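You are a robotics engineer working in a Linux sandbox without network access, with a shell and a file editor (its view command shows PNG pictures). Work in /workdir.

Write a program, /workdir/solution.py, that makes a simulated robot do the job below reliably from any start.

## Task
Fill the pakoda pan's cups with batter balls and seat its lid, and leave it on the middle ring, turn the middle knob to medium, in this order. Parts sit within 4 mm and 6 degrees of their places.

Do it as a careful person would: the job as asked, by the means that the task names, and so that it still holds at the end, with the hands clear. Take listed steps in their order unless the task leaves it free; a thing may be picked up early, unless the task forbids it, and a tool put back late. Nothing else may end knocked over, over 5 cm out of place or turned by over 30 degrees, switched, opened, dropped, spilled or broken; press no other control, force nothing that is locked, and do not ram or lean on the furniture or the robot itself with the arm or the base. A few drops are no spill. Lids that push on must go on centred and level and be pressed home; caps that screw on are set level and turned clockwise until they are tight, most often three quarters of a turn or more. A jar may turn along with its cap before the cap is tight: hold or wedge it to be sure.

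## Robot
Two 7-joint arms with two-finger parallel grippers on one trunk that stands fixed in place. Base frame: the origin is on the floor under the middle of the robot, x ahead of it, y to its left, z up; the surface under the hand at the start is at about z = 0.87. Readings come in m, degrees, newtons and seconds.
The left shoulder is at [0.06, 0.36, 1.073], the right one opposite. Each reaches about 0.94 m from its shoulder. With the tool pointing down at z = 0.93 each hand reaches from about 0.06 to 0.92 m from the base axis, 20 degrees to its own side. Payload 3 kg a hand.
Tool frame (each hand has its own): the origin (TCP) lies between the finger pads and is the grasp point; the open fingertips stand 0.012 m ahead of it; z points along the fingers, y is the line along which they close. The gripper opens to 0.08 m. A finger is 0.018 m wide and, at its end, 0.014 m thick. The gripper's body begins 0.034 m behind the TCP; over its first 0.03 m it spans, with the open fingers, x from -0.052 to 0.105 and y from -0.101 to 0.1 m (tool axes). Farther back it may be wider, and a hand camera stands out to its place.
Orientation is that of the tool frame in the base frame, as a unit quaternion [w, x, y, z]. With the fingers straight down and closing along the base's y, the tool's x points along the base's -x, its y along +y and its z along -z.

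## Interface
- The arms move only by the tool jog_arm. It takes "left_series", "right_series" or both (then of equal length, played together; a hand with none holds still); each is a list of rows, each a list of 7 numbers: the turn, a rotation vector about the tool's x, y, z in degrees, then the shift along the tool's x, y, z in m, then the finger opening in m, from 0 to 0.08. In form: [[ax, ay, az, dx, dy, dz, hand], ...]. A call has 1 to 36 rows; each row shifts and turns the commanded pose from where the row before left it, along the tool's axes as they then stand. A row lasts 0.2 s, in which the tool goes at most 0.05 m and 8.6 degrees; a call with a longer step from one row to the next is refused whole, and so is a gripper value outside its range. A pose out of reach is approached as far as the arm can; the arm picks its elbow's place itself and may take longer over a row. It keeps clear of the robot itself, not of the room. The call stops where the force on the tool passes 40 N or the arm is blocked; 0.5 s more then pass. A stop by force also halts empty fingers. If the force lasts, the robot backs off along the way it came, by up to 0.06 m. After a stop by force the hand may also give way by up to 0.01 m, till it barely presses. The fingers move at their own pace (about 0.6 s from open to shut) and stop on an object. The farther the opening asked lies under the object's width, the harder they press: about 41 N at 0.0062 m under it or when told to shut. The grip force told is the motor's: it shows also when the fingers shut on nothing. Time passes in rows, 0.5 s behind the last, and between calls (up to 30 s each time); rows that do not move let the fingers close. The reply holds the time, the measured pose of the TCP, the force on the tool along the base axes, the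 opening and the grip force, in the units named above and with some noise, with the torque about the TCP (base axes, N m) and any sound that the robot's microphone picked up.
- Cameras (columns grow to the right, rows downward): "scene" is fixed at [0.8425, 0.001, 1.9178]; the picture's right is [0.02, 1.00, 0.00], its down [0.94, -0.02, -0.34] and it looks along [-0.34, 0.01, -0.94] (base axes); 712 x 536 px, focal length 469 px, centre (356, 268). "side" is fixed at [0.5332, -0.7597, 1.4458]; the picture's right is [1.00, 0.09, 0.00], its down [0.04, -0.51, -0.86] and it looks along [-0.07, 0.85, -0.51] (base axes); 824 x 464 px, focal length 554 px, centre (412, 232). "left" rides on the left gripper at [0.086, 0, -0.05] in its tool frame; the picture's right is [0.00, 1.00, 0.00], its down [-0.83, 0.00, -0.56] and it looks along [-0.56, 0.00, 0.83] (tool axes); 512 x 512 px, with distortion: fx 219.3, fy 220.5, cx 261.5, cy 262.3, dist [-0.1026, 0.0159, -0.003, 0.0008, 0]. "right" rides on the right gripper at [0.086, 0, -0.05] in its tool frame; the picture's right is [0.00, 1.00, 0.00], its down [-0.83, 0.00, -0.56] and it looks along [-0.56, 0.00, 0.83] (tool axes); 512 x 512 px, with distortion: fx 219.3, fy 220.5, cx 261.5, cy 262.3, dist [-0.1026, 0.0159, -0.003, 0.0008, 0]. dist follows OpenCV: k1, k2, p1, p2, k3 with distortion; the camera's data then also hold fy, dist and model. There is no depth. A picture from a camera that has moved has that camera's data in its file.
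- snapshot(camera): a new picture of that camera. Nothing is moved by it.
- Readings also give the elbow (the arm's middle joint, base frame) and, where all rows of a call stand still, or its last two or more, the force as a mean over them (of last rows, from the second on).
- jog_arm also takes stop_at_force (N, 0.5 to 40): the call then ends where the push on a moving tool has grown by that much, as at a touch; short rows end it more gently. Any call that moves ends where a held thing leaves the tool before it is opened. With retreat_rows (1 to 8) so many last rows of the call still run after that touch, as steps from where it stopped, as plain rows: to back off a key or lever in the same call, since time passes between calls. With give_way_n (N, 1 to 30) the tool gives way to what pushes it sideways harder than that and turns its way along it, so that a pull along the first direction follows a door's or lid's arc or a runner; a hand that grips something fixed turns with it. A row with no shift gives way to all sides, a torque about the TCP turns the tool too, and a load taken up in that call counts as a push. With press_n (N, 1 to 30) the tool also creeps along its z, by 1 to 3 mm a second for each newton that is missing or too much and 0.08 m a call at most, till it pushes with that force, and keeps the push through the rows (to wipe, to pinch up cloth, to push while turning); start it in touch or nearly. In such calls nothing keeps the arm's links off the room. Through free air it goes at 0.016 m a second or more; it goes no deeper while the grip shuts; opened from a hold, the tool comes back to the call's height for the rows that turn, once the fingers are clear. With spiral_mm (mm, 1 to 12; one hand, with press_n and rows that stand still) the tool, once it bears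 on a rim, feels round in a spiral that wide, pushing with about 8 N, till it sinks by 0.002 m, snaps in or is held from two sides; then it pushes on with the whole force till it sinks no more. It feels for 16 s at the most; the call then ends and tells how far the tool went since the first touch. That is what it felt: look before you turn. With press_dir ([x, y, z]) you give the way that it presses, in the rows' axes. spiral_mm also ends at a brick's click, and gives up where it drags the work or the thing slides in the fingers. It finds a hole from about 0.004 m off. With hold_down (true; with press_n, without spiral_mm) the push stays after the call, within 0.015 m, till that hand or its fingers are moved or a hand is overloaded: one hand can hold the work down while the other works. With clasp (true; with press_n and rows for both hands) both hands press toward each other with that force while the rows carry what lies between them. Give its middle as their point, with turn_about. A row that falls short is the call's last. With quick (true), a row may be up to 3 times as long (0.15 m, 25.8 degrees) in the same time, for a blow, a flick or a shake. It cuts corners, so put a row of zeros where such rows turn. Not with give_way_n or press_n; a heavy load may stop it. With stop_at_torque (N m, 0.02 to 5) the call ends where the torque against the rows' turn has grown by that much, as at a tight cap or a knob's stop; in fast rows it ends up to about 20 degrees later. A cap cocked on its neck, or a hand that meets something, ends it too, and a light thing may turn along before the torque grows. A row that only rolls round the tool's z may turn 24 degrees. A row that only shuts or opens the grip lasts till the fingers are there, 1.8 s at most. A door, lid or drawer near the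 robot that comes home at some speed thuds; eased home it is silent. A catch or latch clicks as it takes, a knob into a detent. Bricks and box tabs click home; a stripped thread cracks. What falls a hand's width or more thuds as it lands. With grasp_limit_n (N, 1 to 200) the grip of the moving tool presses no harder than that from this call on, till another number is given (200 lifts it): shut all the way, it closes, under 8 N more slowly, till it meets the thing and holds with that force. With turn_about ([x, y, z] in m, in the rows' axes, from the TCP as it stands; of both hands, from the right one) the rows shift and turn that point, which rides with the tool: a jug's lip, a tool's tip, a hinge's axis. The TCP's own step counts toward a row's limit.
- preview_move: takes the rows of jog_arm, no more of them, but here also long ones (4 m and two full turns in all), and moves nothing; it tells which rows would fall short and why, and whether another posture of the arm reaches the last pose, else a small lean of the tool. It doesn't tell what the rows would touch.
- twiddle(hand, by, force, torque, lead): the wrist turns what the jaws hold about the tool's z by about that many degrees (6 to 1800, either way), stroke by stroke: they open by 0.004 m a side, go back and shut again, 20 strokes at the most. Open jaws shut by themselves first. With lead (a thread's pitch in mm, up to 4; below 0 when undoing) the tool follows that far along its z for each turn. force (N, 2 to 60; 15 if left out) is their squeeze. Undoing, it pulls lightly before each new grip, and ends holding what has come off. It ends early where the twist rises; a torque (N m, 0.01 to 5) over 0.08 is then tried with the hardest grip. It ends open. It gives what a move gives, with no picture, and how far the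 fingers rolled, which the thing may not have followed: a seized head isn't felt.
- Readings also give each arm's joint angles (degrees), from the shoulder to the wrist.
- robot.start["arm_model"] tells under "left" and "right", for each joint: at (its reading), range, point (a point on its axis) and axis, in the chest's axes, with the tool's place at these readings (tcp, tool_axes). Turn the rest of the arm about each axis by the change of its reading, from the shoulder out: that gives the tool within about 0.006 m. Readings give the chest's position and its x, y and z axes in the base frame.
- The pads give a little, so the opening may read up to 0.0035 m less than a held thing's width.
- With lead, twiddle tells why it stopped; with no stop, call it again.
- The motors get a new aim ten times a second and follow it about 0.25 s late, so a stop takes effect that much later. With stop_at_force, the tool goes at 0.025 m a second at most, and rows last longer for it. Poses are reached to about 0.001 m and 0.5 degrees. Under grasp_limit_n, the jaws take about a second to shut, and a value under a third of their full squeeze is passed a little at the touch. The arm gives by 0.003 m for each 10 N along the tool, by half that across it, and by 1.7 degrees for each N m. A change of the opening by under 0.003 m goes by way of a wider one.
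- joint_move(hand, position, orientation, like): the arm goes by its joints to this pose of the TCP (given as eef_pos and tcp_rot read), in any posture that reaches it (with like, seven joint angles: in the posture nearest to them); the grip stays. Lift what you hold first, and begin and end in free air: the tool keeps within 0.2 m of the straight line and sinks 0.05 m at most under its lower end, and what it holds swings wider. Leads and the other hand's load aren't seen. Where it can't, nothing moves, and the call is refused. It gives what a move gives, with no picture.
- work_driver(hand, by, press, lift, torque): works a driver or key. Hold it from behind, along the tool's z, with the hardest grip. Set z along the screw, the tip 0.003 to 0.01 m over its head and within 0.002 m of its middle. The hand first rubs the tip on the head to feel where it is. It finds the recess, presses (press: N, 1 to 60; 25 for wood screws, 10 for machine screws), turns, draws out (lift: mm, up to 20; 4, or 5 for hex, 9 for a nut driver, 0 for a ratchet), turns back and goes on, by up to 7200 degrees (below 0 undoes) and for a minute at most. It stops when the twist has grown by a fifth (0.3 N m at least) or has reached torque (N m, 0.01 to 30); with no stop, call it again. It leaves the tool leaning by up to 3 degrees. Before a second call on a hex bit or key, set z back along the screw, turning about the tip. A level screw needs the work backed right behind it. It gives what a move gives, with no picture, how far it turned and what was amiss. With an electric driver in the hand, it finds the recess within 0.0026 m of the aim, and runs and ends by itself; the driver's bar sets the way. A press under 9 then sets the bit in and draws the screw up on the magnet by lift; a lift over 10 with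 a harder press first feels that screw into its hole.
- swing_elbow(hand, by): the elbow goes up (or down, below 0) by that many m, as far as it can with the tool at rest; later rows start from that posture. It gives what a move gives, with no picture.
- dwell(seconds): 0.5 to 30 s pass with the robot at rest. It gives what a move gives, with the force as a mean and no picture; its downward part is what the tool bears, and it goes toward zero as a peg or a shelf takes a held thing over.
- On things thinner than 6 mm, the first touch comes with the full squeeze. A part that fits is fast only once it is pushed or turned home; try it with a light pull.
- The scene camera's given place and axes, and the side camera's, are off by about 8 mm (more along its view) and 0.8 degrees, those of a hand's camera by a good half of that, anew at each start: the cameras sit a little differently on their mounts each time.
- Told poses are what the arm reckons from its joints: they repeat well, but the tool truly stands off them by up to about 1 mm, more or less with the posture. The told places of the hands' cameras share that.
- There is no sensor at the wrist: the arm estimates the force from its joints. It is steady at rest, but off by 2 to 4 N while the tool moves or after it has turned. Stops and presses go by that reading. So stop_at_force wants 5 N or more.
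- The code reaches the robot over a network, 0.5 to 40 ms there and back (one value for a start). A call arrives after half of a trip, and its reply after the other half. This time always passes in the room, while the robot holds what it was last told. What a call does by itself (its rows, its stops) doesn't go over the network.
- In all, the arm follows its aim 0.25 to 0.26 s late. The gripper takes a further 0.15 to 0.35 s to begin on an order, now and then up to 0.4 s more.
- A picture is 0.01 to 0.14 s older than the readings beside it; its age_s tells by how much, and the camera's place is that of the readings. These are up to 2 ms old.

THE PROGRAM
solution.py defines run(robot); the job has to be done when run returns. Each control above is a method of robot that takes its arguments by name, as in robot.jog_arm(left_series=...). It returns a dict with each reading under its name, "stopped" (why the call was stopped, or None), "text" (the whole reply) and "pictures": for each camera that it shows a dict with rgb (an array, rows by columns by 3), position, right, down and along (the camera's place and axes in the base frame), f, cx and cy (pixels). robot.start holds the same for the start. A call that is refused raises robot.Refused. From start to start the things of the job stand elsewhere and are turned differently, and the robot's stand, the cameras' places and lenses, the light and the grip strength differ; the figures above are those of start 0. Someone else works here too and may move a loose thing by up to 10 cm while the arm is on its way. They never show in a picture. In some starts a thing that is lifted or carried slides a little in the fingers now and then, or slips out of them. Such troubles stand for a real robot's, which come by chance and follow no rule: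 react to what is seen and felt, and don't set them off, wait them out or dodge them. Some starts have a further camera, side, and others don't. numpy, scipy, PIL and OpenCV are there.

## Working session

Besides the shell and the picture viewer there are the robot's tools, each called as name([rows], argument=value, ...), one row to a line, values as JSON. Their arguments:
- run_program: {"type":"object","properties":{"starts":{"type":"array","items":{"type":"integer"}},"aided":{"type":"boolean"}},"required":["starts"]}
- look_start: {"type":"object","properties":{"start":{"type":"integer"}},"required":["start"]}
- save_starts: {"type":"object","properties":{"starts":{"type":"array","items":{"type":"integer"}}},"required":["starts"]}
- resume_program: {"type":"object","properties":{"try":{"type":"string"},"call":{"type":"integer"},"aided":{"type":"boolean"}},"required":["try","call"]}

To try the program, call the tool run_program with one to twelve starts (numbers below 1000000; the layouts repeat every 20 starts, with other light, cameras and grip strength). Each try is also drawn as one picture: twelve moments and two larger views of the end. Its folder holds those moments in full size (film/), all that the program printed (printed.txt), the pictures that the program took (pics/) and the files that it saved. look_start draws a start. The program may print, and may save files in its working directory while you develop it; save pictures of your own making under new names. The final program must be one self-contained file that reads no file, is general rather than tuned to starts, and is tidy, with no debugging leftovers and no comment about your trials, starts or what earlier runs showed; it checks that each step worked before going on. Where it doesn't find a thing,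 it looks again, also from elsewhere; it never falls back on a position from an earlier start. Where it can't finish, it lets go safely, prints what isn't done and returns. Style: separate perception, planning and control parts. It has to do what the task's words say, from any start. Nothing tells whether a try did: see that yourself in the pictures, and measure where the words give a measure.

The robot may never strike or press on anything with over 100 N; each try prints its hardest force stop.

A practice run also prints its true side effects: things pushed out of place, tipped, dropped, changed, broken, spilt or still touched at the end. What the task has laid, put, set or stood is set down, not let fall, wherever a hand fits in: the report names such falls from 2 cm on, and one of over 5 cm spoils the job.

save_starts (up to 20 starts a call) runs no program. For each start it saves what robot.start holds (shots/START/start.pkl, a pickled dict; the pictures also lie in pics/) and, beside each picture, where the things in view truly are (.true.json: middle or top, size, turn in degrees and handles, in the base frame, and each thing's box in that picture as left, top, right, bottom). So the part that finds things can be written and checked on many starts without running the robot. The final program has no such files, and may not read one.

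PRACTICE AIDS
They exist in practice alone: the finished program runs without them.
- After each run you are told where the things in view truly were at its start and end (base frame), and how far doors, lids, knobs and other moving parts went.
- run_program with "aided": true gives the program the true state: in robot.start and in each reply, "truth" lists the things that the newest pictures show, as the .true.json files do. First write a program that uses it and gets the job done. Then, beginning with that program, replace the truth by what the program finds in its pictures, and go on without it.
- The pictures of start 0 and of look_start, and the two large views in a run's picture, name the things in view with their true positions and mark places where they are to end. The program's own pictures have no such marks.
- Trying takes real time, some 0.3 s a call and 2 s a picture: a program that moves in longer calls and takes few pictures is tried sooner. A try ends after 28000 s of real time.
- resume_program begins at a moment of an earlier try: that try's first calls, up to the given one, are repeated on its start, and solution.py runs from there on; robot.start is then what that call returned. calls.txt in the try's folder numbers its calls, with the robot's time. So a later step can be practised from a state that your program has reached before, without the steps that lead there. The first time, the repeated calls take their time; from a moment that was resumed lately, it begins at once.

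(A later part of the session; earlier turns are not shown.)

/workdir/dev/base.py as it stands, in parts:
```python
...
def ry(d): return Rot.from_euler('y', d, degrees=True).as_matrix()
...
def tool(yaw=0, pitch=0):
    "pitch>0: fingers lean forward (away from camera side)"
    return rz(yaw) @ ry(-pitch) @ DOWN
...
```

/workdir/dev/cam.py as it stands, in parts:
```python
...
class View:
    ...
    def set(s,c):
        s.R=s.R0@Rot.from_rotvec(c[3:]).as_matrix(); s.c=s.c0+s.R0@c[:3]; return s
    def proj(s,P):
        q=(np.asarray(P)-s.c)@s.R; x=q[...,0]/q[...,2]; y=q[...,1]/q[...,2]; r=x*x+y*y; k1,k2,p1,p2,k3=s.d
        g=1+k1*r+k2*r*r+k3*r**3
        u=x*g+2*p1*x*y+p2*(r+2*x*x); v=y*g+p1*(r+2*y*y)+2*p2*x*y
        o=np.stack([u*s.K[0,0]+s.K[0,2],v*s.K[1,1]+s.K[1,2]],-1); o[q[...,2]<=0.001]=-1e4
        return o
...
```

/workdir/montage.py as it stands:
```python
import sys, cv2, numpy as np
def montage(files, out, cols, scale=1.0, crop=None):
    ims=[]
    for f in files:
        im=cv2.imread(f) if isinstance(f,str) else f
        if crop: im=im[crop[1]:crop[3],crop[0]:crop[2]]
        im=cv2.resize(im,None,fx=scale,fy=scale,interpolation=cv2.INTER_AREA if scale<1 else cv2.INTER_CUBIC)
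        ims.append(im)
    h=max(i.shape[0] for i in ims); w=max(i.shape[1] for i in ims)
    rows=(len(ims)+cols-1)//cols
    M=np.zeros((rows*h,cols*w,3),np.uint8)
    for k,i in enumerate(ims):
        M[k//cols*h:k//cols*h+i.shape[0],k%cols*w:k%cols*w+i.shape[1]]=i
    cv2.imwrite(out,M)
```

```bash
cd /workdir; head -n 75 runs/006_start19/printed.txt | cut -c1-190| sed -E 's/ +/ /g'; python3 -c "
from montage import *
import glob
f=sorted(glob.glob('runs/006_start19/pics/*.png')); f=[x for x in f if '/000_' not in x]
g=[x for x in f if 'scene' not in x and 'side' not in x]
montage([g[5]]+g[12:],'v/a.png',5,0.7)
montage([x for x in f if x not in g],'v/b.png',2,1)
"
```

```text
left at [0.4505 0.4499 1.1996] err [ 0.5 -0.1 -0.4] [ 0. 0. -0.1] F [-0.4, -0.6, 1.5] T [0.13, 0.04, -0.04] w 0.08 0.1 t 2.3
right at [ 0.4202 -0.2001 1.1995] err [ 0.2 -0.1 -0.5] [-0.2 0.2 0.1] F [-1.1, -1.1, 0.3] T [0.15, -0.2, -0.11] w 0.08 0.1 t 2.3
right at [0.4657 0.1139 1.0074] err [-0. 0.6 0.2] [-0.1 -0. 0.1] F [-1.5, -1.0, 0.2] T [-0.18, -0.04, 0.05] w 0.08 0.0 t 5.3
right at [0.5191 0.1425 0.977 ] err [-1. -1.1 -0. ] [ 0.2 0.1 -0.2] F [0.3, -0.1, -0.5] T [-0.04, -0.13, -0.06] w 0.08 0.1 t 8.7
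right at [0.4459 0.1423 0.9963] err [-0. 0.4 0.1] [0.1 0.3 0. ] F [2.7, 2.6, 0.0] T [-0.03, -0.01, -0.2] w 0.08 0.1 t 12.7
right at [0.4353 0.098 1.0222] err [ 0.1 -0.2 0.2] [ 0.1 -0. -0.2] F [0.8, 1.4, 0.1] T [-0.17, 0.11, -0.16] w 0.08 0.0 t 16.0
right at [0.4579 0.0218 0.9228] err [-0.1 0.8 -0.2] [ 0.3 0.1 -0.2] F [0.4, 1.3, -0.8] T [-0.12, 0.09, -0.08] w 0.08 0.0 t 17.8
right at [0.4575 0.0084 0.9272] err [-0.5 0.4 -0.8] [0. 0.2 0. ] F [1.9, 2.1, -0.4] T [0.06, 0.01, -0.11] w 0.0 21.2 t 21.0
STOPPED stopped in row 18 (right hand): the force on the tool changed by as much as was asked; the commanded pose now lies on the row's line, as far along as the tool got
right at [0.4581 0.0087 0.9125] err [ 0.1 0.7 14.5] [0. 0. 0.] F [-1.0, -1.6, 0.9] T [0.03, -0.09, 0.08] w 0.0 21.2 t 25.1
right at [0.4572 0.0074 0.9683] err [-0.8 -0.6 0.3] [0. 0.2 0. ] F [-0.9, 0.0, 0.7] T [-0.15, -0.07, 0.0] w 0.0 21.1 t 26.3
right at [ 0.4495 -0.3511 1.1494] err [-0.5 -1.1 -0.6] [0.5 0.1 0.1] F [-2.0, -2.5, 0.5] T [-0.12, 0.02, 0.18] w 0.0797 0.0 t 29.6
left at [0.4662 0.1281 1.0071] err [ 0.5 -0.6 -0.1] [ 0.1 -0. -0.2] F [0.3, 0.0, 0.7] T [0.03, 0.34, 0.14] w 0.08 0.1 t 32.5
left at [0.5207 0.0987 0.9765] err [ 0.6 0.3 -0.5] [-0.2 0. -0. ] F [0.9, -1.0, 0.3] T [0.01, 0.29, -0.27] w 0.08 0.0 t 35.7
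left at [0.4467 0.1 0.9964] err [ 0.8 -0.1 0.2] [-0.1 0. -0. ] F [2.5, -1.6, 1.1] T [0.34, 0.07, -0.29] w 0.08 0.2 t 39.7
left at [0.4354 0.1435 1.0218] err [ 0.2 -0.3 -0.2] [-0.1 0.1 0.2] F [0.0, -0.9, 0.5] T [0.26, -0.09, -0.07] w 0.08 0.0 t 43.1
left at [0.4633 0.376 1.1037] err [ 0.3 0. -0.3] [-0.2 0. 0.1] F [-0.5, 0.3, 0.7] T [-0.02, 0.04, 0.07] w 0.0602 0.1 t 45.4
 glass lid [0.463, 0.376, 0.904] -91.0 0 [0.874, 0.934] None
left at [0.4636 0.3759 1.0533] err [ 0.6 -0.1 -0.7] [-0.2 0. 0. ] F [0.5, 1.0, 0.8] T [-0.06, 0.08, 0.03] w 0.0602 0.0 t 46.8
 glass lid [0.463, 0.376, 0.904] -91.0 0 [0.874, 0.934] None
left at [0.4626 0.3757 1.0036] err [-0.4 -0.3 -0.4] [-0.2 0. 0.1] F [0.5, 0.6, 1.0] T [-0.02, 0.14, 0.01] w 0.0602 0.0 t 48.1
 glass lid [0.463, 0.376, 0.904] -91.0 0 [0.874, 0.934] None
left at [0.4633 0.3755 0.9636] err [ 0.3 -0.5 -0.4] [-0.2 0. 0.1] F [0.0, -0.6, 1.3] T [0.08, 0.08, 0.27] w 0.0602 0.0 t 49.5
 glass lid [0.463, 0.376, 0.904] -91.0 0 [0.874, 0.934] None
left grip 0.06 -> 0.0602 0.0 F [0.1, -0.5, 1.3] T [0.09, 0.08, 0.25] [0.4633, 0.3755, 0.9637] None
 glass lid [0.463, 0.376, 0.904] -91.0 0 [0.874, 0.934] None
left at [0.4633 0.3755 0.9637] err [ 0.3 -0.5 -0.3] [-0.2 0. 0.1] F [0.1, -0.4, 1.3] T [0.07, 0.09, 0.27] w 0.0602 0.1 t 51.4
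left at [0.4632 0.3758 0.9273] err [ 0.2 -0.2 -0.7] [-0.2 0. 0.1] F [-0.4, 0.7, 1.4] T [-0.01, 0.04, 0.05] w 0.0602 0.2 t 53.2
left grip 0.0 -> 0.0314 27.4 F [-0.9, 0.7, 2.5] T [0.31, 0.06, 0.1] [0.4631, 0.3758, 0.9273] None
left at [0.4631 0.3757 0.9733] err [ 0.1 -0.3 -0.7] [-0.2 0. 0.1] F [-1.0, -1.2, -1.2] T [0.16, 0.02, -0.12] w 0.0314 27.6 t 56.3
left at [0.4578 0.1214 0.9738] err [-0.2 0.4 -1.2] [-0.2 0. 0.1] F [0.0, 0.0, -2.1] T [0.01, -0.01, 0.07] w 0.0314 27.0 t 59.0
left at [0.4586 0.1212 0.9609] err [ 0.6 0.2 -1.1] [-0.2 0. 0.1] F [-0.5, -1.1, -0.9] T [0.16, 0.04, 0.19] w 0.0314 27.2 t 60.2
 glass lid [0.458, 0.121, 0.938] -91.0 0 [0.907, 0.968] None
STOPPED stopped in row 17 (left hand): the force on the tool changed by as much as was asked; the commanded pose now lies on the row's line, as far along as the tool got
left at [0.4587 0.1215 0.9485] err [0.7 0.5 8.5] [-0.2 0. 0.1] F [0.0, 1.4, -2.8] T [-0.05, -0.05, -0.08] w 0.0314 27.3 t 64.1
 glass lid [0.458, 0.121, 0.925] -91.0 0 [0.895, 0.955] None
left grip 0.06 -> 0.0602 0.0 F [0.6, 0.9, -0.1] T [-0.02, 0.01, -0.13] [0.4583, 0.121, 0.9486] None
left at [0.4574 0.1206 1.0298] err [-0.6 -0.4 -0.2] [0.2 0. 0. ] F [2.1, 1.6, -0.3] T [-0.17, 0.08, -0.11] w 0.0602 0.0 t 66.8
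 glass lid [0.458, 0.121, 0.925] -91.0 0 [0.895, 0.955] None
 pakoda pan [0.458, 0.121, 0.888] -91.0 0 [0.874, 0.903] None
left at [0.459 0.2342 1.0184] err [ 0.1 -0.8 0.5] [ 0.2 -0.2 -0.4] F [2.8, 0.3, -0.6] T [0.06, -0.19, -0.38] w 0.0752 0.1 t 70.3
left at [0.4591 0.2344 1.0184] err [ 0.2 -0.6 0.5] [ 0.2 -0.2 -0.3] F [1.8, 0.2, -0.4] T [0.07, -0.06, -0.32] w 0.0752 0.1 t 73.9
right at [0.4537 0.0058 1.0193] err [-1.2 0.3 1.7] [0. 0.5 0.2] F [0.1, 0.2, 0.1] T [-0.21, 0.01, 0.21] w 0.0746 0.0 t 73.9
left at [0.4588 0.234 0.9378] err [-0.1 -1. -0.1] [ 0.2 -0.2 -0.3] F [3.8, 0.3, -0.7] T [0.04, 0.09, -0.55] w 0.0752 0.0 t 75.4
right at [0.4532 0.0064 0.9389] err [-1.7 0.9 1.3] [0. 0.5 0.1] F [-0.7, -0.6, 0.8] T [-0.2, 0.08, 0.12] w 0.0746 0.0 t 75.4
left grip 0.075 -> 0.0752 0.1 F [3.8, 0.1, -0.4] T [0.05, 0.1, -0.58] [0.4587, 0.234, 0.9379] None
 pakoda pan [0.458, 0.121, 0.888] -91.0 0 [0.874, 0.903] None
left at [0.4587 0.234 0.9379] err [-0.2 -1. 0. ] [ 0.2 -0.2 -0.3] F [3.9, 0.1, -0.2] T [0.06, 0.13, -0.6] w 0.0752 0.1 t 77.2
right at [0.4532 0.0064 0.939 ] err [-1.7 0.9 1.4] [-0. 0.5 -0. ] F [-0.1, 0.2, 0.9] T [-0.27, 0.08, 0.14] w 0.0746 0.0 t 77.2
left at [0.4589 0.2346 0.8988] err [ 0. -0.4 0.9] [ 0.2 -0.2 -0.3] F [-0.7, -0.3, 0.3] T [-0.03, -0.09, 0.31] w 0.0752 0.1 t 80.7
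right at [0.4537 0.0063 0.899 ] err [-1.2 0.8 1.4] [0.1 0.5 0. ] F [0.3, -0.6, 0.2] T [0.19, 0.06, 0.06] w 0.0746 0.1 t 80.7
left at [0.4588 0.2347 0.8989] err [-0.1 -0.3 1. ] [-0. -0.2 -0.3] F [-1.0, 0.0, -0.2] T [0.15, -0.39, 0.24] w 0.0534 26.6 t 83.8
right at [0.454 0.0064 0.8989] err [-0.9 0.9 1.3] [ 0.6 0.4 -0.2] F [1.4, -1.9, -0.6] T [0.19, 0.58, 0.13] w 0.0538 27.2 t 83.8
 pakoda pan [0.458, 0.121, 0.888] -91.0 0 [0.874, 0.903] None
left at [0.4585 0.2344 0.9125] err [-0.4 -0.6 -0.4] [ 0.3 -0.1 -0.1] F [-2.2, -0.9, -5.0] T [-0.23, -0.29, 0.31] w 0.0534 27.1 t 86.2
right at [0.4542 0.0061 0.9123] err [-0.7 0.6 -0.3] [ 0.2 0.5 -0.1] F [1.9, 0.7, -4.9] T [0.18, 0.17, -0.25] w 0.0538 27.0 t 86.2
 pakoda pan [0.458, 0.121, 0.902] -91.0 0 [0.887, 0.917] None
left at [0.4581 0.2339 1.0292] err [-0.8 -1.1 1.3] [ 0.4 -0.2 -0.2] F [-2.5, -2.0, -3.9] T [-0.24, -0.24, 0.02] w 0.0534 26.9 t 89.0
right at [0.4532 0.0057 1.0297] err [-1.7 0.2 2.1] [-0.1 0.4 -0.2] F [3.1, 2.9, -4.3] T [0.27, 0.31, -0.39] w 0.0538 27.3 t 89.0
 pakoda pan [0.457, 0.121, 1.019] -91.0 1 [1.003, 1.035] None
EXTRA {'right hand out of reach, approached as far as the arm can': 'row 21 (row 21: the arm is stretched; short by 0.02 m and 0.0 degrees)'}
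left at [0.8347 0.2165 1.0255] err [-20.3 -0.8 -2.4] [-0.2 -0.2 -2. ] F [-8.8, 4.1, -8.8] T [0.07, -0.23, -0.8] w 0.0538 26.7 t 94.0
EXTRA {'right hand out of reach, approached as far as the arm can': 'row 21 (row 21: the arm is stretched; short by 0.02 m and 0.0 degrees)'}
right at [ 0.8421 -0.0109 1.0313] err [-36.9 0.1 3.7] [-1. -0. -1.4] F [7.1, -3.2, -1.9] T [0.31, 0.08, -0.79] w 0.0538 27.5 t 94.0
 pakoda pan [0.84, 0.103, 1.018] -88.0 2 [0.997, 1.039] None
t: 94.0
left_eef_pos: [0.8347, 0.2165, 1.0255]
left_tcp_rot: [0.072, 0.678, 0.727, 0.085]
left_force: [-8.8, 4.1, -8.8]
left_ft_torque: [0.07, -0.23, -0.8]
left_width: 0.0538
left_grasp_force: 26.7
left_joint angles: [2.2, 41.5, 13.7, 68.4, -15.2, 59.4, -68.0]
left_elbow: [0.328, 0.3301, 1.257]
right_eef_pos: [0.8421, -0.0109, 1.0313]
```

View /workdir/v/a.png

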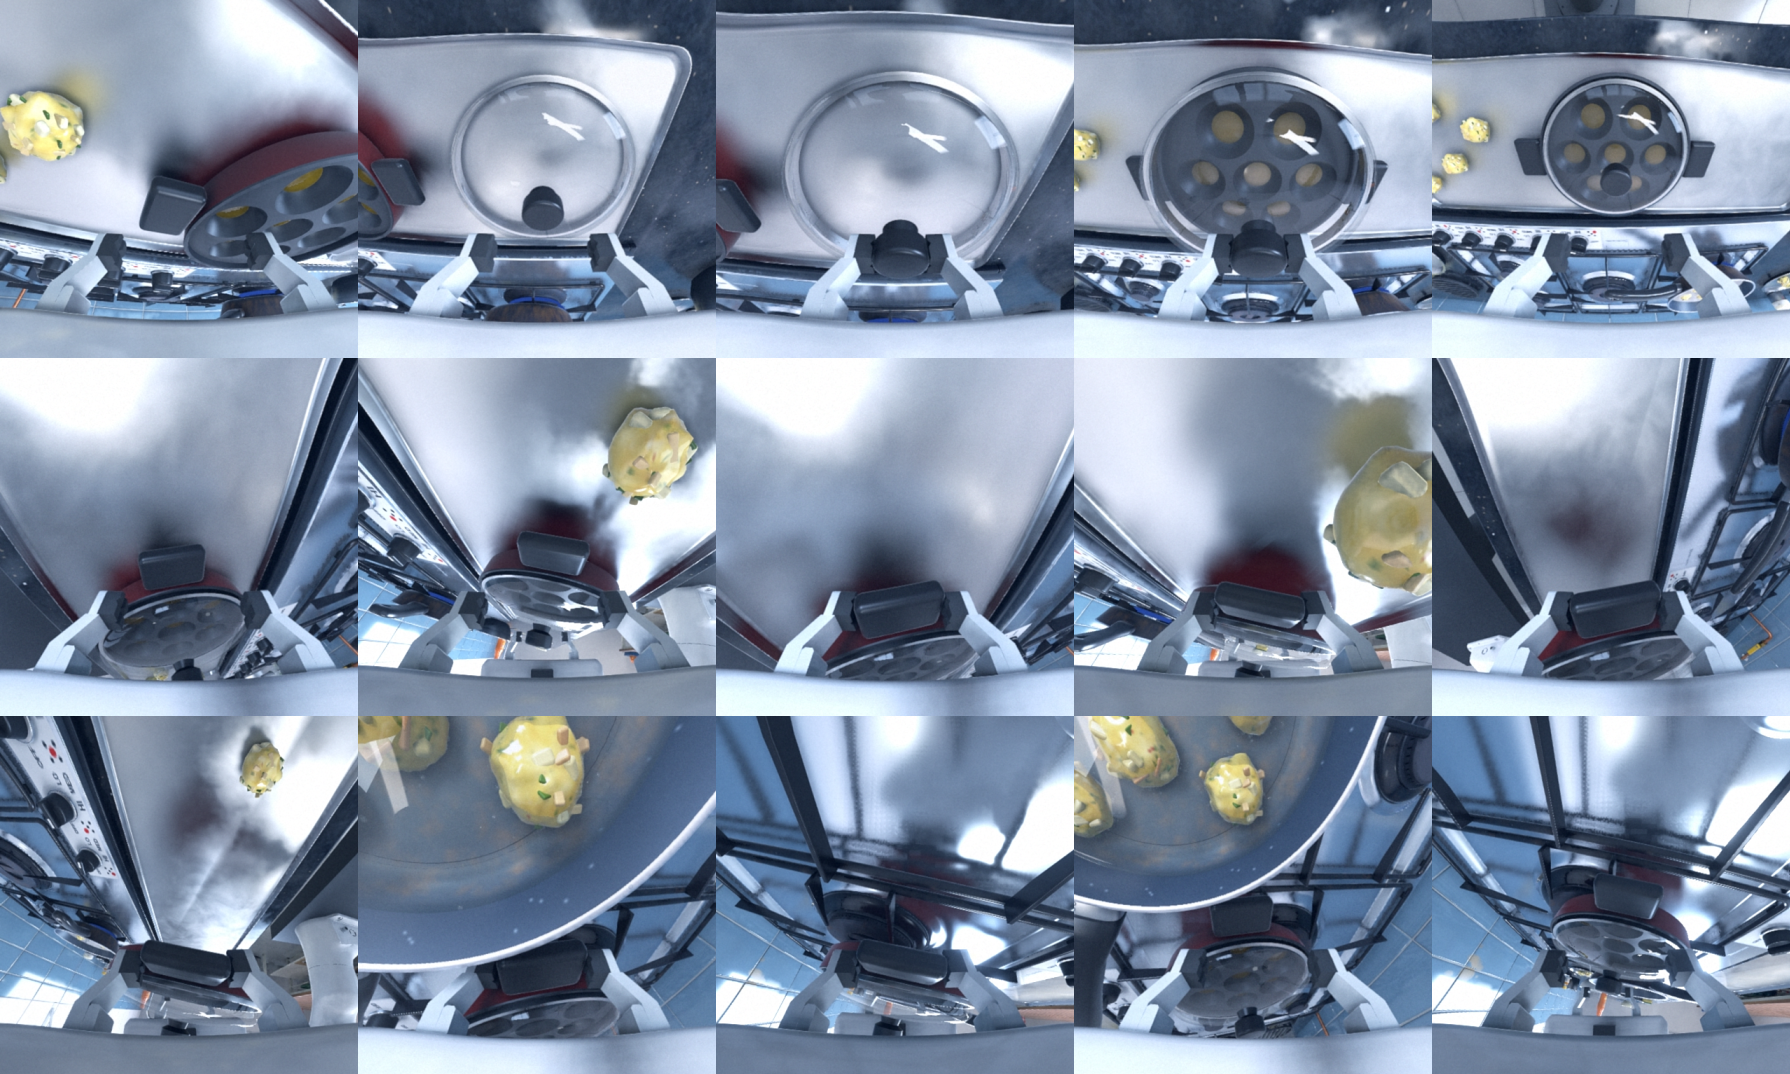

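View /workdir/v/b.png

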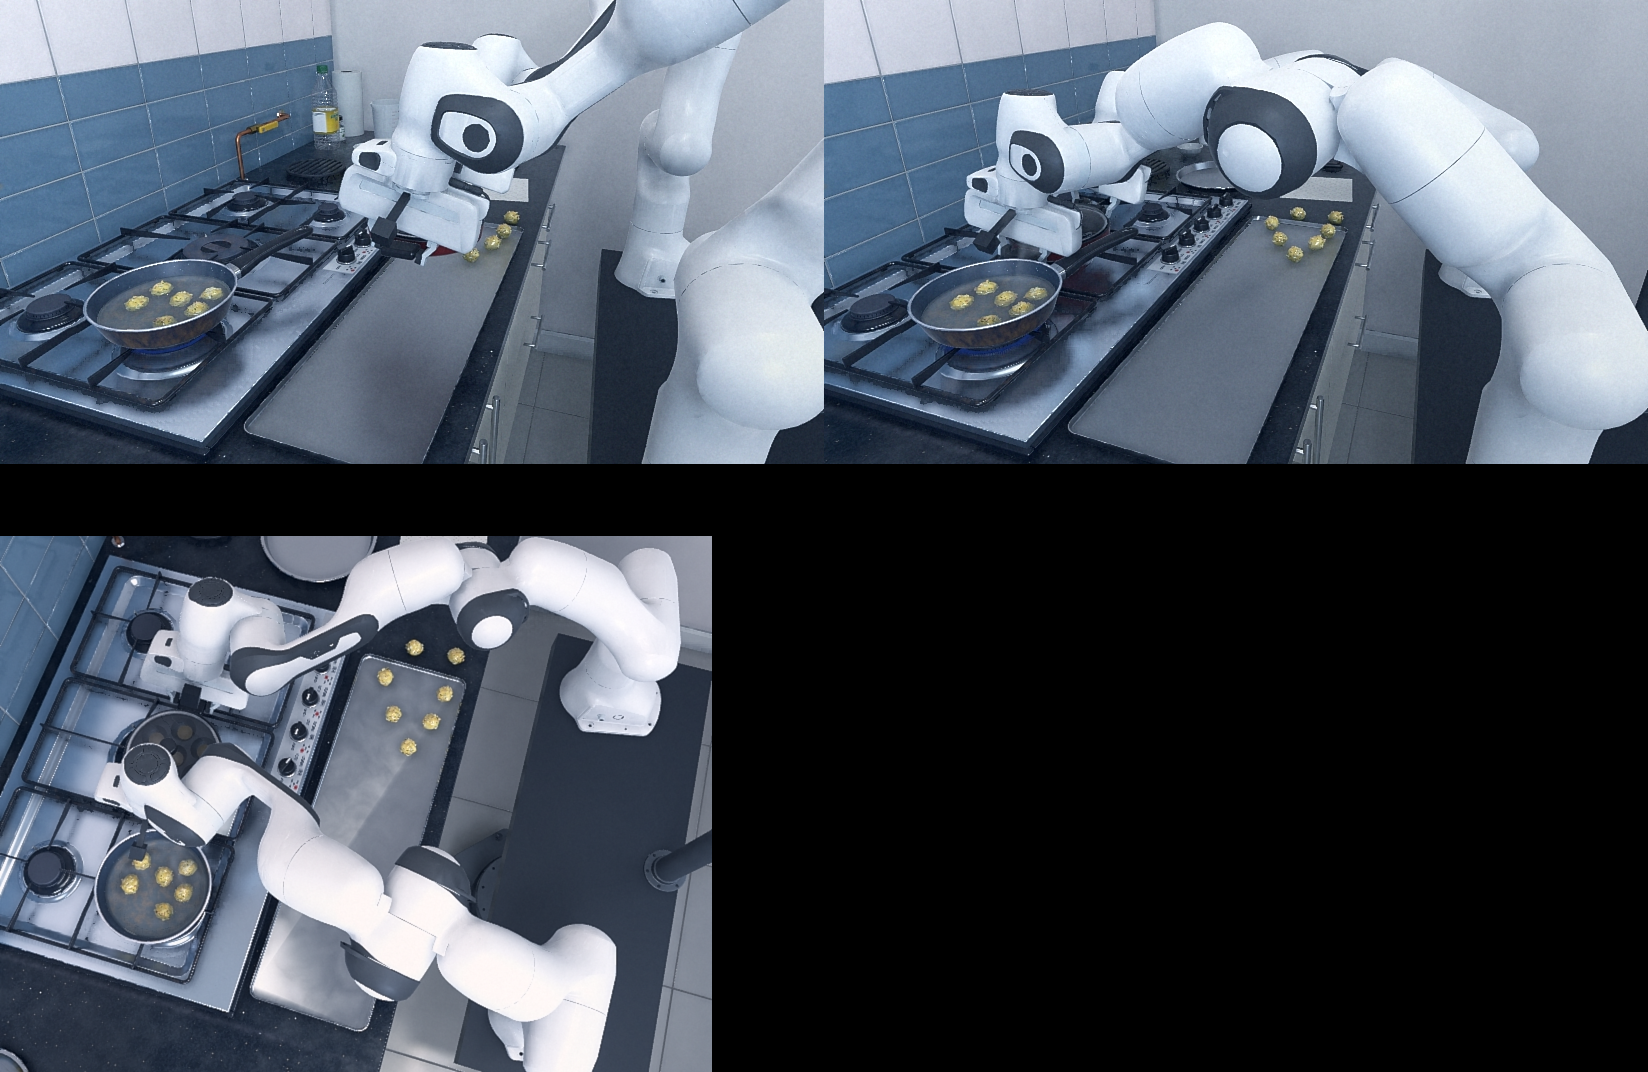

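```bash
cd /workdir; cat > dev/a2.py <<'E'
import sys; sys.path[:0]=['dev','.']
from cam import *; from montage import montage
from scipy.optimize import least_squares
from scipy.ndimage import map_coordinates, gaussian_filter
def circle(c,r,n):
    a=np.arange(n)*2*np.pi/n; u=np.c_[np.cos(a),np.sin(a),0*a]
    return np.array(c)+r*u, u
def rz(d): return Rot.from_euler('z',d,degrees=True).as_matrix()
def model(g):
    pitch,ro,zo,rc,zc,rr,zr=g
    P=[];N=[];K=[]
    for k in range(7):
        c=rz(60*k)@[pitch*(k<6),0,0]
        for j,(r,z,n) in enumerate([(ro,zo,24),(rc,zc,36)]):
            p,u=circle(c+[0,0,z],r,n);P.append(p);N.append(u);K+= [j]*n
    p,u=circle([0,0,zr],rr,120);P.append(p);N.append(u);K+=[2]*120
    return np.vstack(P),np.vstack(N),np.array(K)
def search(v,P,N,reach):
    uv=v.proj(P); T=np.cross([0,0,1],N); t=v.proj(P+T*1e-4)-uv; t/=np.linalg.norm(t,axis=1)[:,None]+1e-12
    n=np.c_[t[:,1],-t[:,0]]
    s=np.arange(-reach-1,reach+1.01,0.5)
    q=(uv[:,None]+n[:,None]*s[None,:,None])
    if not hasattr(v,'sm'): v.sm=gaussian_filter(v.rgb.astype(float),(0.7,0.7,0))
    prof=np.stack([map_coordinates(v.sm[...,c],[q[...,1],q[...,0]],order=1) for c in range(3)],-1)
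    g=np.linalg.norm(prof[:,2:]-prof[:,:-2],axis=-1); s=s[1:-1]
    k=np.argmax(g[:,1:-1],1)+1; i=np.arange(len(k)); a,b,c=g[i,k-1],g[i,k],g[i,k+1]
    ok=(b>=a)&(b>=c)&(b>2.5)&(uv[:,1]<318)&(uv.min(1)>5)&(uv[:,0]<506)
    ok|=(b>=a)&(b>=c)&(b>2.5)&(uv[:,1]<410)&(uv[:,1]>300)&(abs(uv[:,0]-260)<60)
    d=s[k]+0.25*(a-c)/(a-2*b+c-1e-9)
    return uv+n*d[:,None],n,ok
S=pickle.load(open('runs/006_start19/shots.pkl','rb'))
out={}
for h in ('right','left'):
    V=[View(s['pictures'][h]) for s in S if s['cam']==h and s['tag']=='cal']
    x=np.r_[np.zeros(6),0.458,0.121,0.874,-91, 0.054,0.0143,0.007,0.0235,0.021,0.0945,0.028]
    def world(x):
        P,N,K=model(x[10:]); return P@rz(x[9]).T+x[6:9],N@rz(x[9]).T,K
    for it,reach in enumerate([10,8,6,4,3,2,2,2]):
        P,N,K=world(x); M=[search(v.set(x[:6]),P,N,reach) for v in V]
        if it<3: M=[(q,n,ok&(K!=1)) for q,n,ok in M]
        free=[i for i in range(17) if i!=14 and (it>2 or i<10)]
        def res(y,sep=False):
            z=x.copy(); z[free]=y; P=world(z)[0]
            r=[(((v.set(z[:6]).proj(P)-q)*n).sum(1))[ok] for v,(q,n,ok) in zip(V,M)]
            return r if sep else np.concatenate(r)
        o=least_squares(res,x[free],loss='cauchy',f_scale=max(0.3,reach/5),x_scale='jac'); x[free]=o.x
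    print(h,x[:3]*1000,np.degrees(x[3:6]),x[6:10],x[10:]*1000)
    for r,(q,n,ok) in zip(res(o.x,True),M): print('  ',[(int((K[ok]==j).sum()),round(float(np.median(abs(r[K[ok]==j]))),2)) for j in range(3)])
    out[h]=x[:6].copy()
    ims=[]
    for v in V:
        im=cv2.resize(v.rgb[...,::-1],None,fx=2,fy=2,interpolation=cv2.INTER_CUBIC)
        for u in v.set(x[:6]).proj(world(x)[0]): cv2.circle(im,tuple(np.round(u*2+.5).astype(int)),1,(0,255,0),-1)
        ims.append(im[100:800,100:920])
    montage(ims,f'v/{h}.png',2)
pickle.dump(out,open('dev/cal19.pkl','wb'))
E
python3 dev/a2.py
```

```text
right [ 0.2971 -1.0747  2.3022] [-0.2281 -0.3252  0.7997] [  0.4577   0.1213   0.8729 -91.4185] [55.6899 14.441   6.8642 24.1317 21.     93.2734 28.0931]
   [(168, 0.17), (240, 0.14), (108, 0.21)]
   [(167, 0.13), (247, 0.14), (100, 0.34)]
   [(168, 0.14), (246, 0.2), (108, 0.31)]
   [(164, 0.22), (241, 0.18), (110, 0.34)]
left [-1.1065  0.4519  3.0452] [-0.0441  0.34    0.3279] [  0.4579   0.1214   0.8731 -91.3198] [56.1157 14.5733  6.6657 24.2881 21.     93.913  28.1785]
   [(164, 0.14), (244, 0.18), (106, 0.28)]
   [(168, 0.16), (245, 0.16), (97, 0.15)]
   [(168, 0.14), (245, 0.14), (116, 0.21)]
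   [(159, 0.22), (242, 0.19), (107, 0.27)]
```

View /workdir/v/right.png

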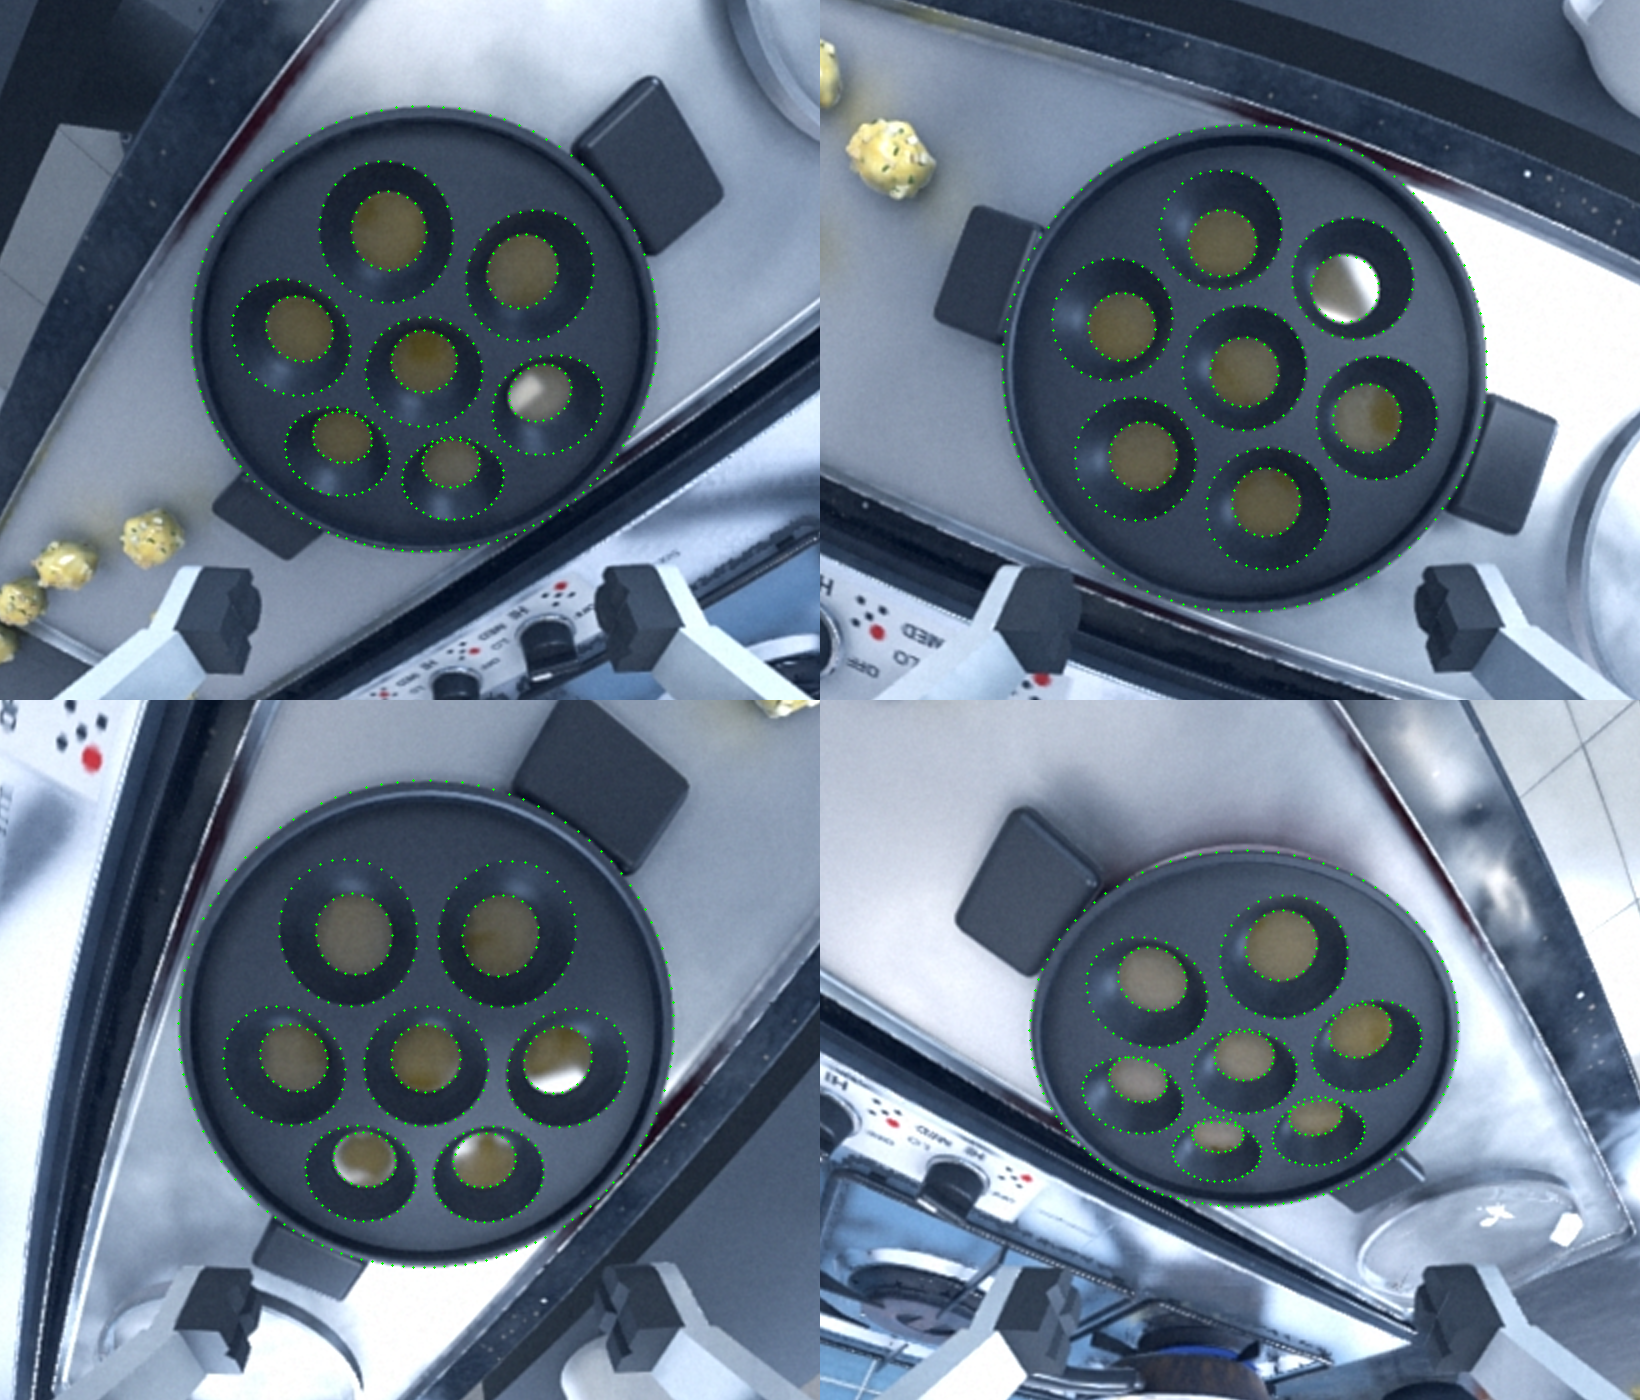

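```bash
cd /workdir; tail -n 20 runs/006_start19/calls.txt | head -8; cat > dev/a3.py <<'E'
import sys; sys.path[:0]=['dev','.']
from base import *
SH={'left':np.array([.06,.36,1.073]),'right':np.array([.06,-.36,1.073])}
def wrist(h,p,R):
    v=p-0.207*R[:,2]-SH[h]; a=v@R[:,2]; return np.hypot(a,np.sqrt(v@v-a*a)-0.088)
def grip(h,c,phi,th,psi):
    s=1 if h=='left' else -1
    R=rz(phi)@ry(-th)@tool(-90*s,psi); return c+rz(phi)@[0,0.114*s,0.019]-R[:,2]*0.005,R
q=[-0.193, 0.731, -0.653, -0.037]; print(wrist('right',np.array([0.8421, -0.0109, 1.0313]),Rot.from_quat(q[1:]+q[:1]).as_matrix()))
B=np.array([[x,y,z] for x,z in[(-.024,-.034),(.024,-.034),(-.032,-.05),(.032,-.05),(.032,-.07)] for y in np.linspace(-.102,.102,21)]+[[x,y,-.034] for x in(.07,.09,.105) for y in(-.02,.02)])
def clear(P):
    r=np.hypot(P[:,0]+.106,P[:,1]-.245)-.1025; d=np.hypot(np.maximum(r,0),np.maximum(P[:,2]-.045,0))
    a=np.array([-.147,.152,.042]); b=np.array([-.25,-.075,.056]); u=b-a; t=np.clip((P-a)@u/(u@u),0,1)
    return min(d.min(),(np.linalg.norm(P-a-t[:,None]*u,axis=1)-.012).min())
for ring in [(.794,.154),(.794,.004),(.844,.104),(.844,.054),(.844,-.046),(.894,.054),(.894,.104),(.894,-.046),(.894,.154)]:
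  ring=np.r_[ring,.916]; print(ring)
  for th,psi in[(0,0),(7,0),(13,0),(20,0),(20,-10),(24,0)]:
    best=None
    for dx in np.arange(0,-.1,-.005):
      for dy in np.arange(-.04,.041,.005):
        if best and np.hypot(dx,dy)>best[0]: continue
        for phi in range(-30,21,3):
          c=ring+[dx,dy,0]
          if wrist('right',*grip('right',c+[0,0,.03],phi,20,18))>.703: continue
          p,R=grip('left',c,phi,th,psi)
          if wrist('left',p+[0,0,.03],R)>.703: continue
          cl=clear(B@R.T+p-ring)
          if cl<.012: continue
          k=(np.hypot(dx,dy)+abs(phi)*1e-5,dx,dy,phi,cl)
          if best is None or k<best: best=k
    print('   ',th,psi,None if best is None else np.array(best))
E
python3 dev/a3.py
```

```text
52 80.7 s jog_arm
53 83.8 s jog_arm
54 83.8 s snapshot
55 83.9 s snapshot
56 86.2 s jog_arm
57 89.0 s jog_arm
58 89.0 s snapshot
59 89.0 s snapshot
0.7191885528317201
[0.794 0.154 0.916]
    0 0 [ 0.     0.    -0.     0.     0.013]
    7 0 [  0.0103   0.      -0.01   -30.       0.0147]
    13 0 [  0.0203   0.      -0.02   -30.       0.0148]
    20 0 [  0.0253   0.      -0.025  -30.       0.0128]
    20 -10 [ 0.     0.    -0.     3.     0.012]
    24 0 [ 0.0351  0.     -0.035  -9.      0.0142]
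[0.794 0.004 0.916]
    0 0 [ 0.     0.    -0.     0.     0.013]
    7 0 [ 0.0201  0.     -0.02   -6.      0.0151]
    13 0 [ 0.0251  0.     -0.025  -6.      0.012 ]
    20 0 [  0.0253   0.      -0.025  -30.       0.0128]
    20 -10 [ 0.     0.    -0.     3.     0.012]
    24 0 [ 0.0351  0.     -0.035  -9.      0.0142]
[0.844 0.104 0.916]
    0 0 [ 0.0051 -0.005  -0.      6.      0.013 ]
    7 0 [ 0.0207 -0.005  -0.02   -6.      0.0121]
    13 0 [ 0.0251  0.     -0.025  -6.      0.012 ]
    20 0 [ 0.0351  0.     -0.035  -9.      0.0164]
    20 -10 [ 0.     0.    -0.     3.     0.012]
    24 0 [ 0.0351  0.     -0.035  -9.      0.0142]
[0.844 0.054 0.916]
    0 0 [ 0.0051 -0.005  -0.     12.      0.013 ]
    7 0 [  0.0425  -0.03    -0.03   -12.       0.0142]
    13 0 [ 0.0251  0.     -0.025  -6.      0.012 ]
    20 0 [ 0.0351  0.     -0.035  -9.      0.0164]
    20 -10 [ 0.     0.    -0.     3.     0.012]
    24 0 [ 0.0351  0.     -0.035  -9.      0.0142]
[ 0.844 -0.046  0.916]
    0 0 None
    7 0 None
    13 0 None
    20 0 [  0.0473  -0.025   -0.04   -12.       0.0128]
    20 -10 [ 0.     0.    -0.     3.     0.012]
    24 0 [ 0.0354 -0.005  -0.035  -9.      0.014 ]
[0.894 0.054 0.916]
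    0 0 None
    7 0 None
    13 0 None
    20 0 None
    20 -10 [ 0.025  -0.02   -0.015  -3.      0.0147]
    24 0 None
[0.894 0.104 0.916]
    0 0 None
    7 0 None
    13 0 None
    20 0 [  0.0473  -0.025   -0.04   -12.       0.0128]
    20 -10 [ 0.0251 -0.015  -0.02   -6.      0.0156]
    24 0 [ 0.0354 -0.005  -0.035  -9.      0.014 ]
[ 0.894 -0.046  0.916]
    0 0 None
    7 0 None
    13 0 None
    20 0 None
    20 -10 None
    24 0 None
[0.894 0.154 0.916]
    0 0 None
    7 0 [  0.0942  -0.085   -0.04   -24.       0.015 ]
    13 0 [  0.0604  -0.045   -0.04   -15.       0.0121]
    20 0 [  0.0428  -0.015   -0.04   -12.       0.0162]
    20 -10 [  0.0362  -0.02    -0.03   -12.       0.0153]
    24 0 [  0.0428  -0.015   -0.04   -12.       0.014 ]
```

```bash
cd /workdir; cat > dev/a4.py <<'E'
import sys; sys.path[:0]=['dev','.']
from cam import *; from montage import montage
from base import rz
S=pickle.load(open('runs/006_start19/shots.pkl','rb')); C=pickle.load(open('dev/cal19.pkl','rb'))
V=[(s['tag'],s['cam'],View(s['pictures'][s['cam']],C[s['cam']])) for s in S if s['cam'] in C]
def draw(v,lines,crop,k):
    im=cv2.resize(v.rgb[crop[1]:crop[3],crop[0]:crop[2],::-1],None,fx=k,fy=k,interpolation=cv2.INTER_CUBIC)
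    im=(255*(im/255)**0.6).astype(np.uint8)
    for P in lines:
        for u in v.proj(P): cv2.circle(im,tuple(np.round((u-crop[:2]+.5)*k-.5).astype(int)),1,(0,255,0),-1)
    return im
def seg(a,b): return np.linspace(a,b,14)
def circ(c,r,n=60):
    a=np.arange(n)*2*np.pi/n; return np.array(c)+r*np.c_[np.cos(a),np.sin(a),0*a]
def box(c,yaw,x0,x1,w,z0,z1):
    L=[]
    for s in(1,-1):
        for z in(z0,z1):
            L+=[seg([s*x0,w,z],[s*x1,w,z]),seg([s*x0,-w,z],[s*x1,-w,z]),seg([s*x1,w,z],[s*x1,-w,z])]
    return [l@rz(yaw).T+c for l in L]
c=np.array([.4578,.1213,.873]); H=box(c,-91.35,.093,.128,.026,.014,.027)
g=lambda t,h,i=0:[v for a,b,v in V if a==t and b==h][i]
lid=np.array([.463,.376,.873])
L=lambda c:[circ(c+[0,0,.06],.016,30),circ(c+[0,0,.047],.016,30),circ(c+[0,0,.0],.0885),circ(c+[0,0,.014],.0885)]
ims=[draw(g('handle','right'),H,np.array([160,230,320,350]),5),draw(g('pre','right'),H,np.array([200,220,360,340]),5),draw(g('cal','right',2),H,np.array([240,30,400,150]),5),
 draw(g('lid','left',1),L(lid),np.array([110,90,430,330]),2.5),draw(g('lidon','left'),L(c+[0,0,.021]),np.array([130,100,397,300]),3),
 draw(g('end','left'),[circ([.894-.106-.004,.104+.245-.004,.961],.1025,200)],np.array([0,0,512,384]),800/512)]
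montage(ims,'v/a.png',2)
E
python3 dev/a4.py
```

```text
Traceback (most recent call last):
  File "/workdir/dev/a4.py", line 27, in <module>
    draw(g('end','left'),[circ([.894-.106-.004,.104+.245-.004,.961],.1025,200)],np.array([0,0,512,384]),800/512)]
    ~~~~^^^^^^^^^^^^^^^^^^^^^^^^^^^^^^^^^^^^^^^^^^^^^^^^^^^^^^^^^^^^^^^^^^^^^^^^^^^^^^^^^^^^^^^^^^^^^^^^^^^^^^^^
  File "/workdir/dev/a4.py", line 10, in draw
    for u in v.proj(P): cv2.circle(im,tuple(np.round((u-crop[:2]+.5)*k-.5).astype(int)),1,(0,255,0),-1)
                        ~~~~~~~~~~^^^^^^^^^^^^^^^^^^^^^^^^^^^^^^^^^^^^^^^^^^^^^^^^^^^^^^^^^^^^^^^^^^^^^
cv2.error: OpenCV(4.12.0) :-1: error: (-5:Bad argument) in function 'circle'
> Overload resolution failed:
>  - Can't parse 'center'. Sequence item with index 0 has a wrong type
>  - Can't parse 'center'. Sequence item with index 0 has a wrong type
```

View /workdir/v/a.png

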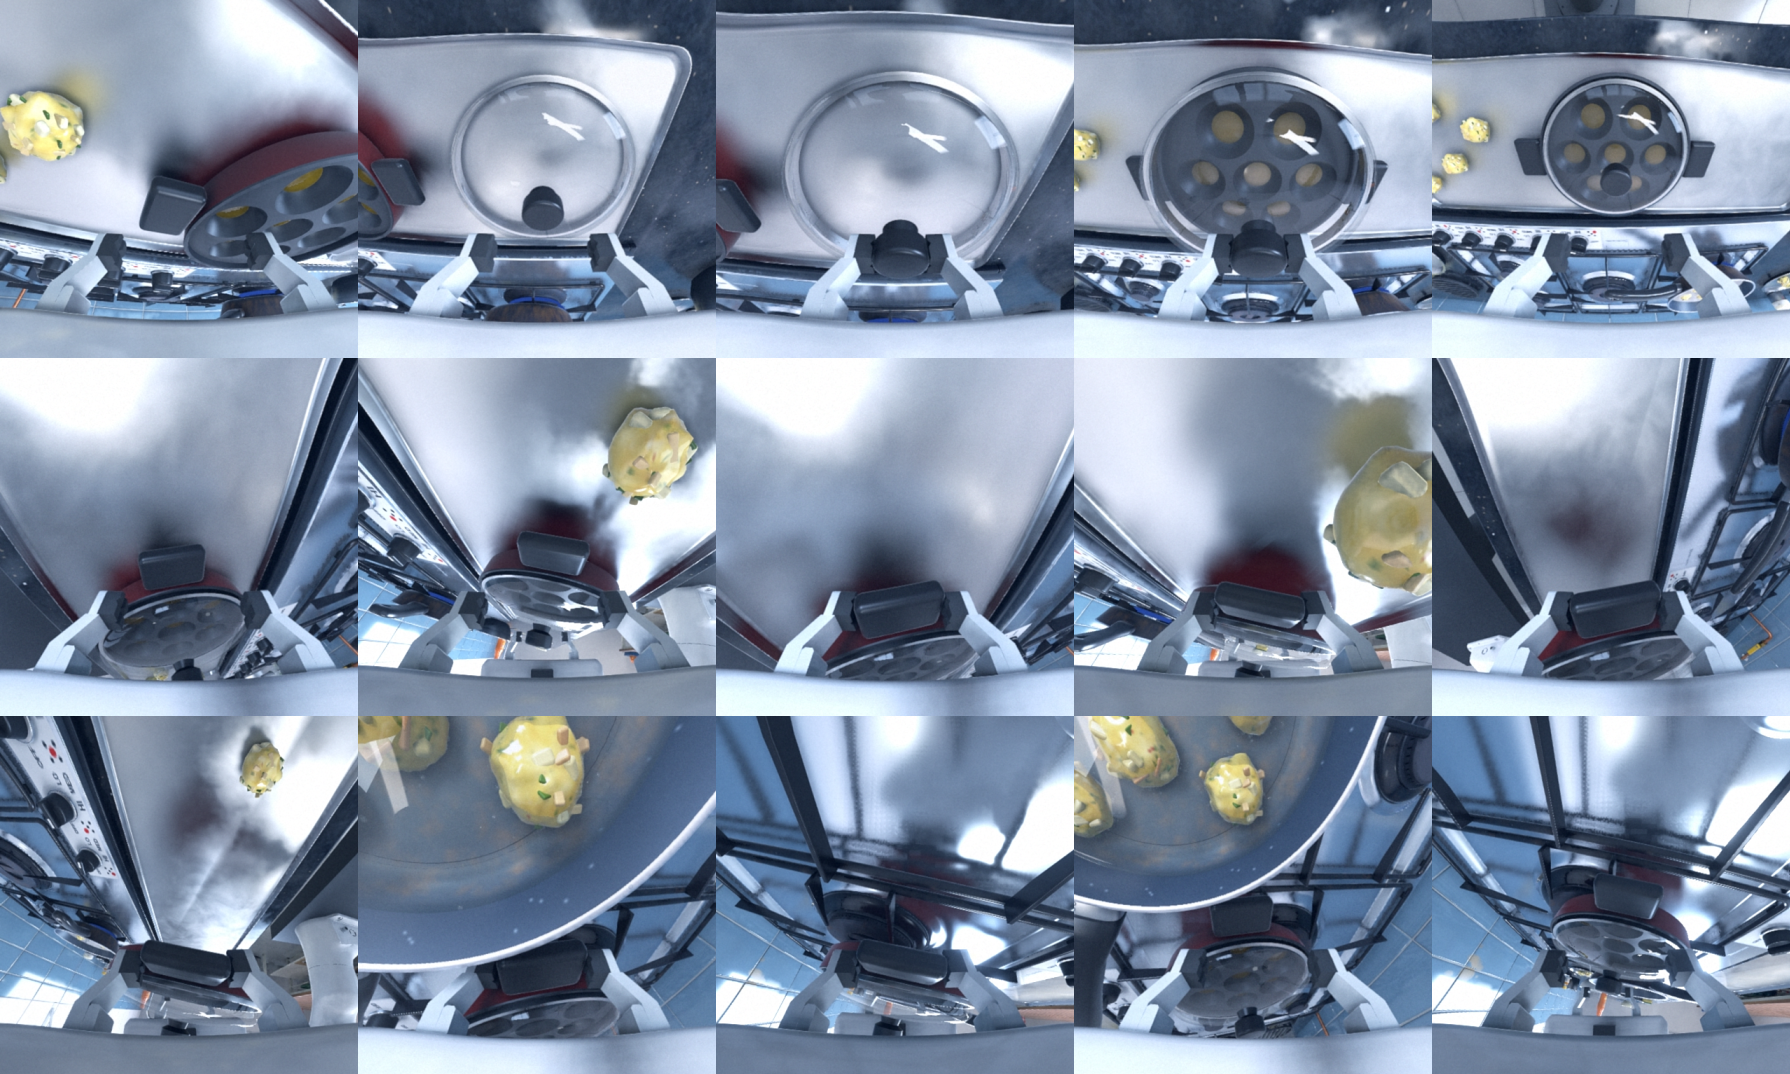

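```bash
cd /workdir; sed -i 's/for u in v.proj(P): cv2/for u in np.clip(v.proj(P),-999,999): cv2/; s/montage(ims,.v\/a.png.,2)/montage(ims,"v\/a.png",3,0.7)/' dev/a4.py; python3 dev/a4.py
```

```text
(no output)
```

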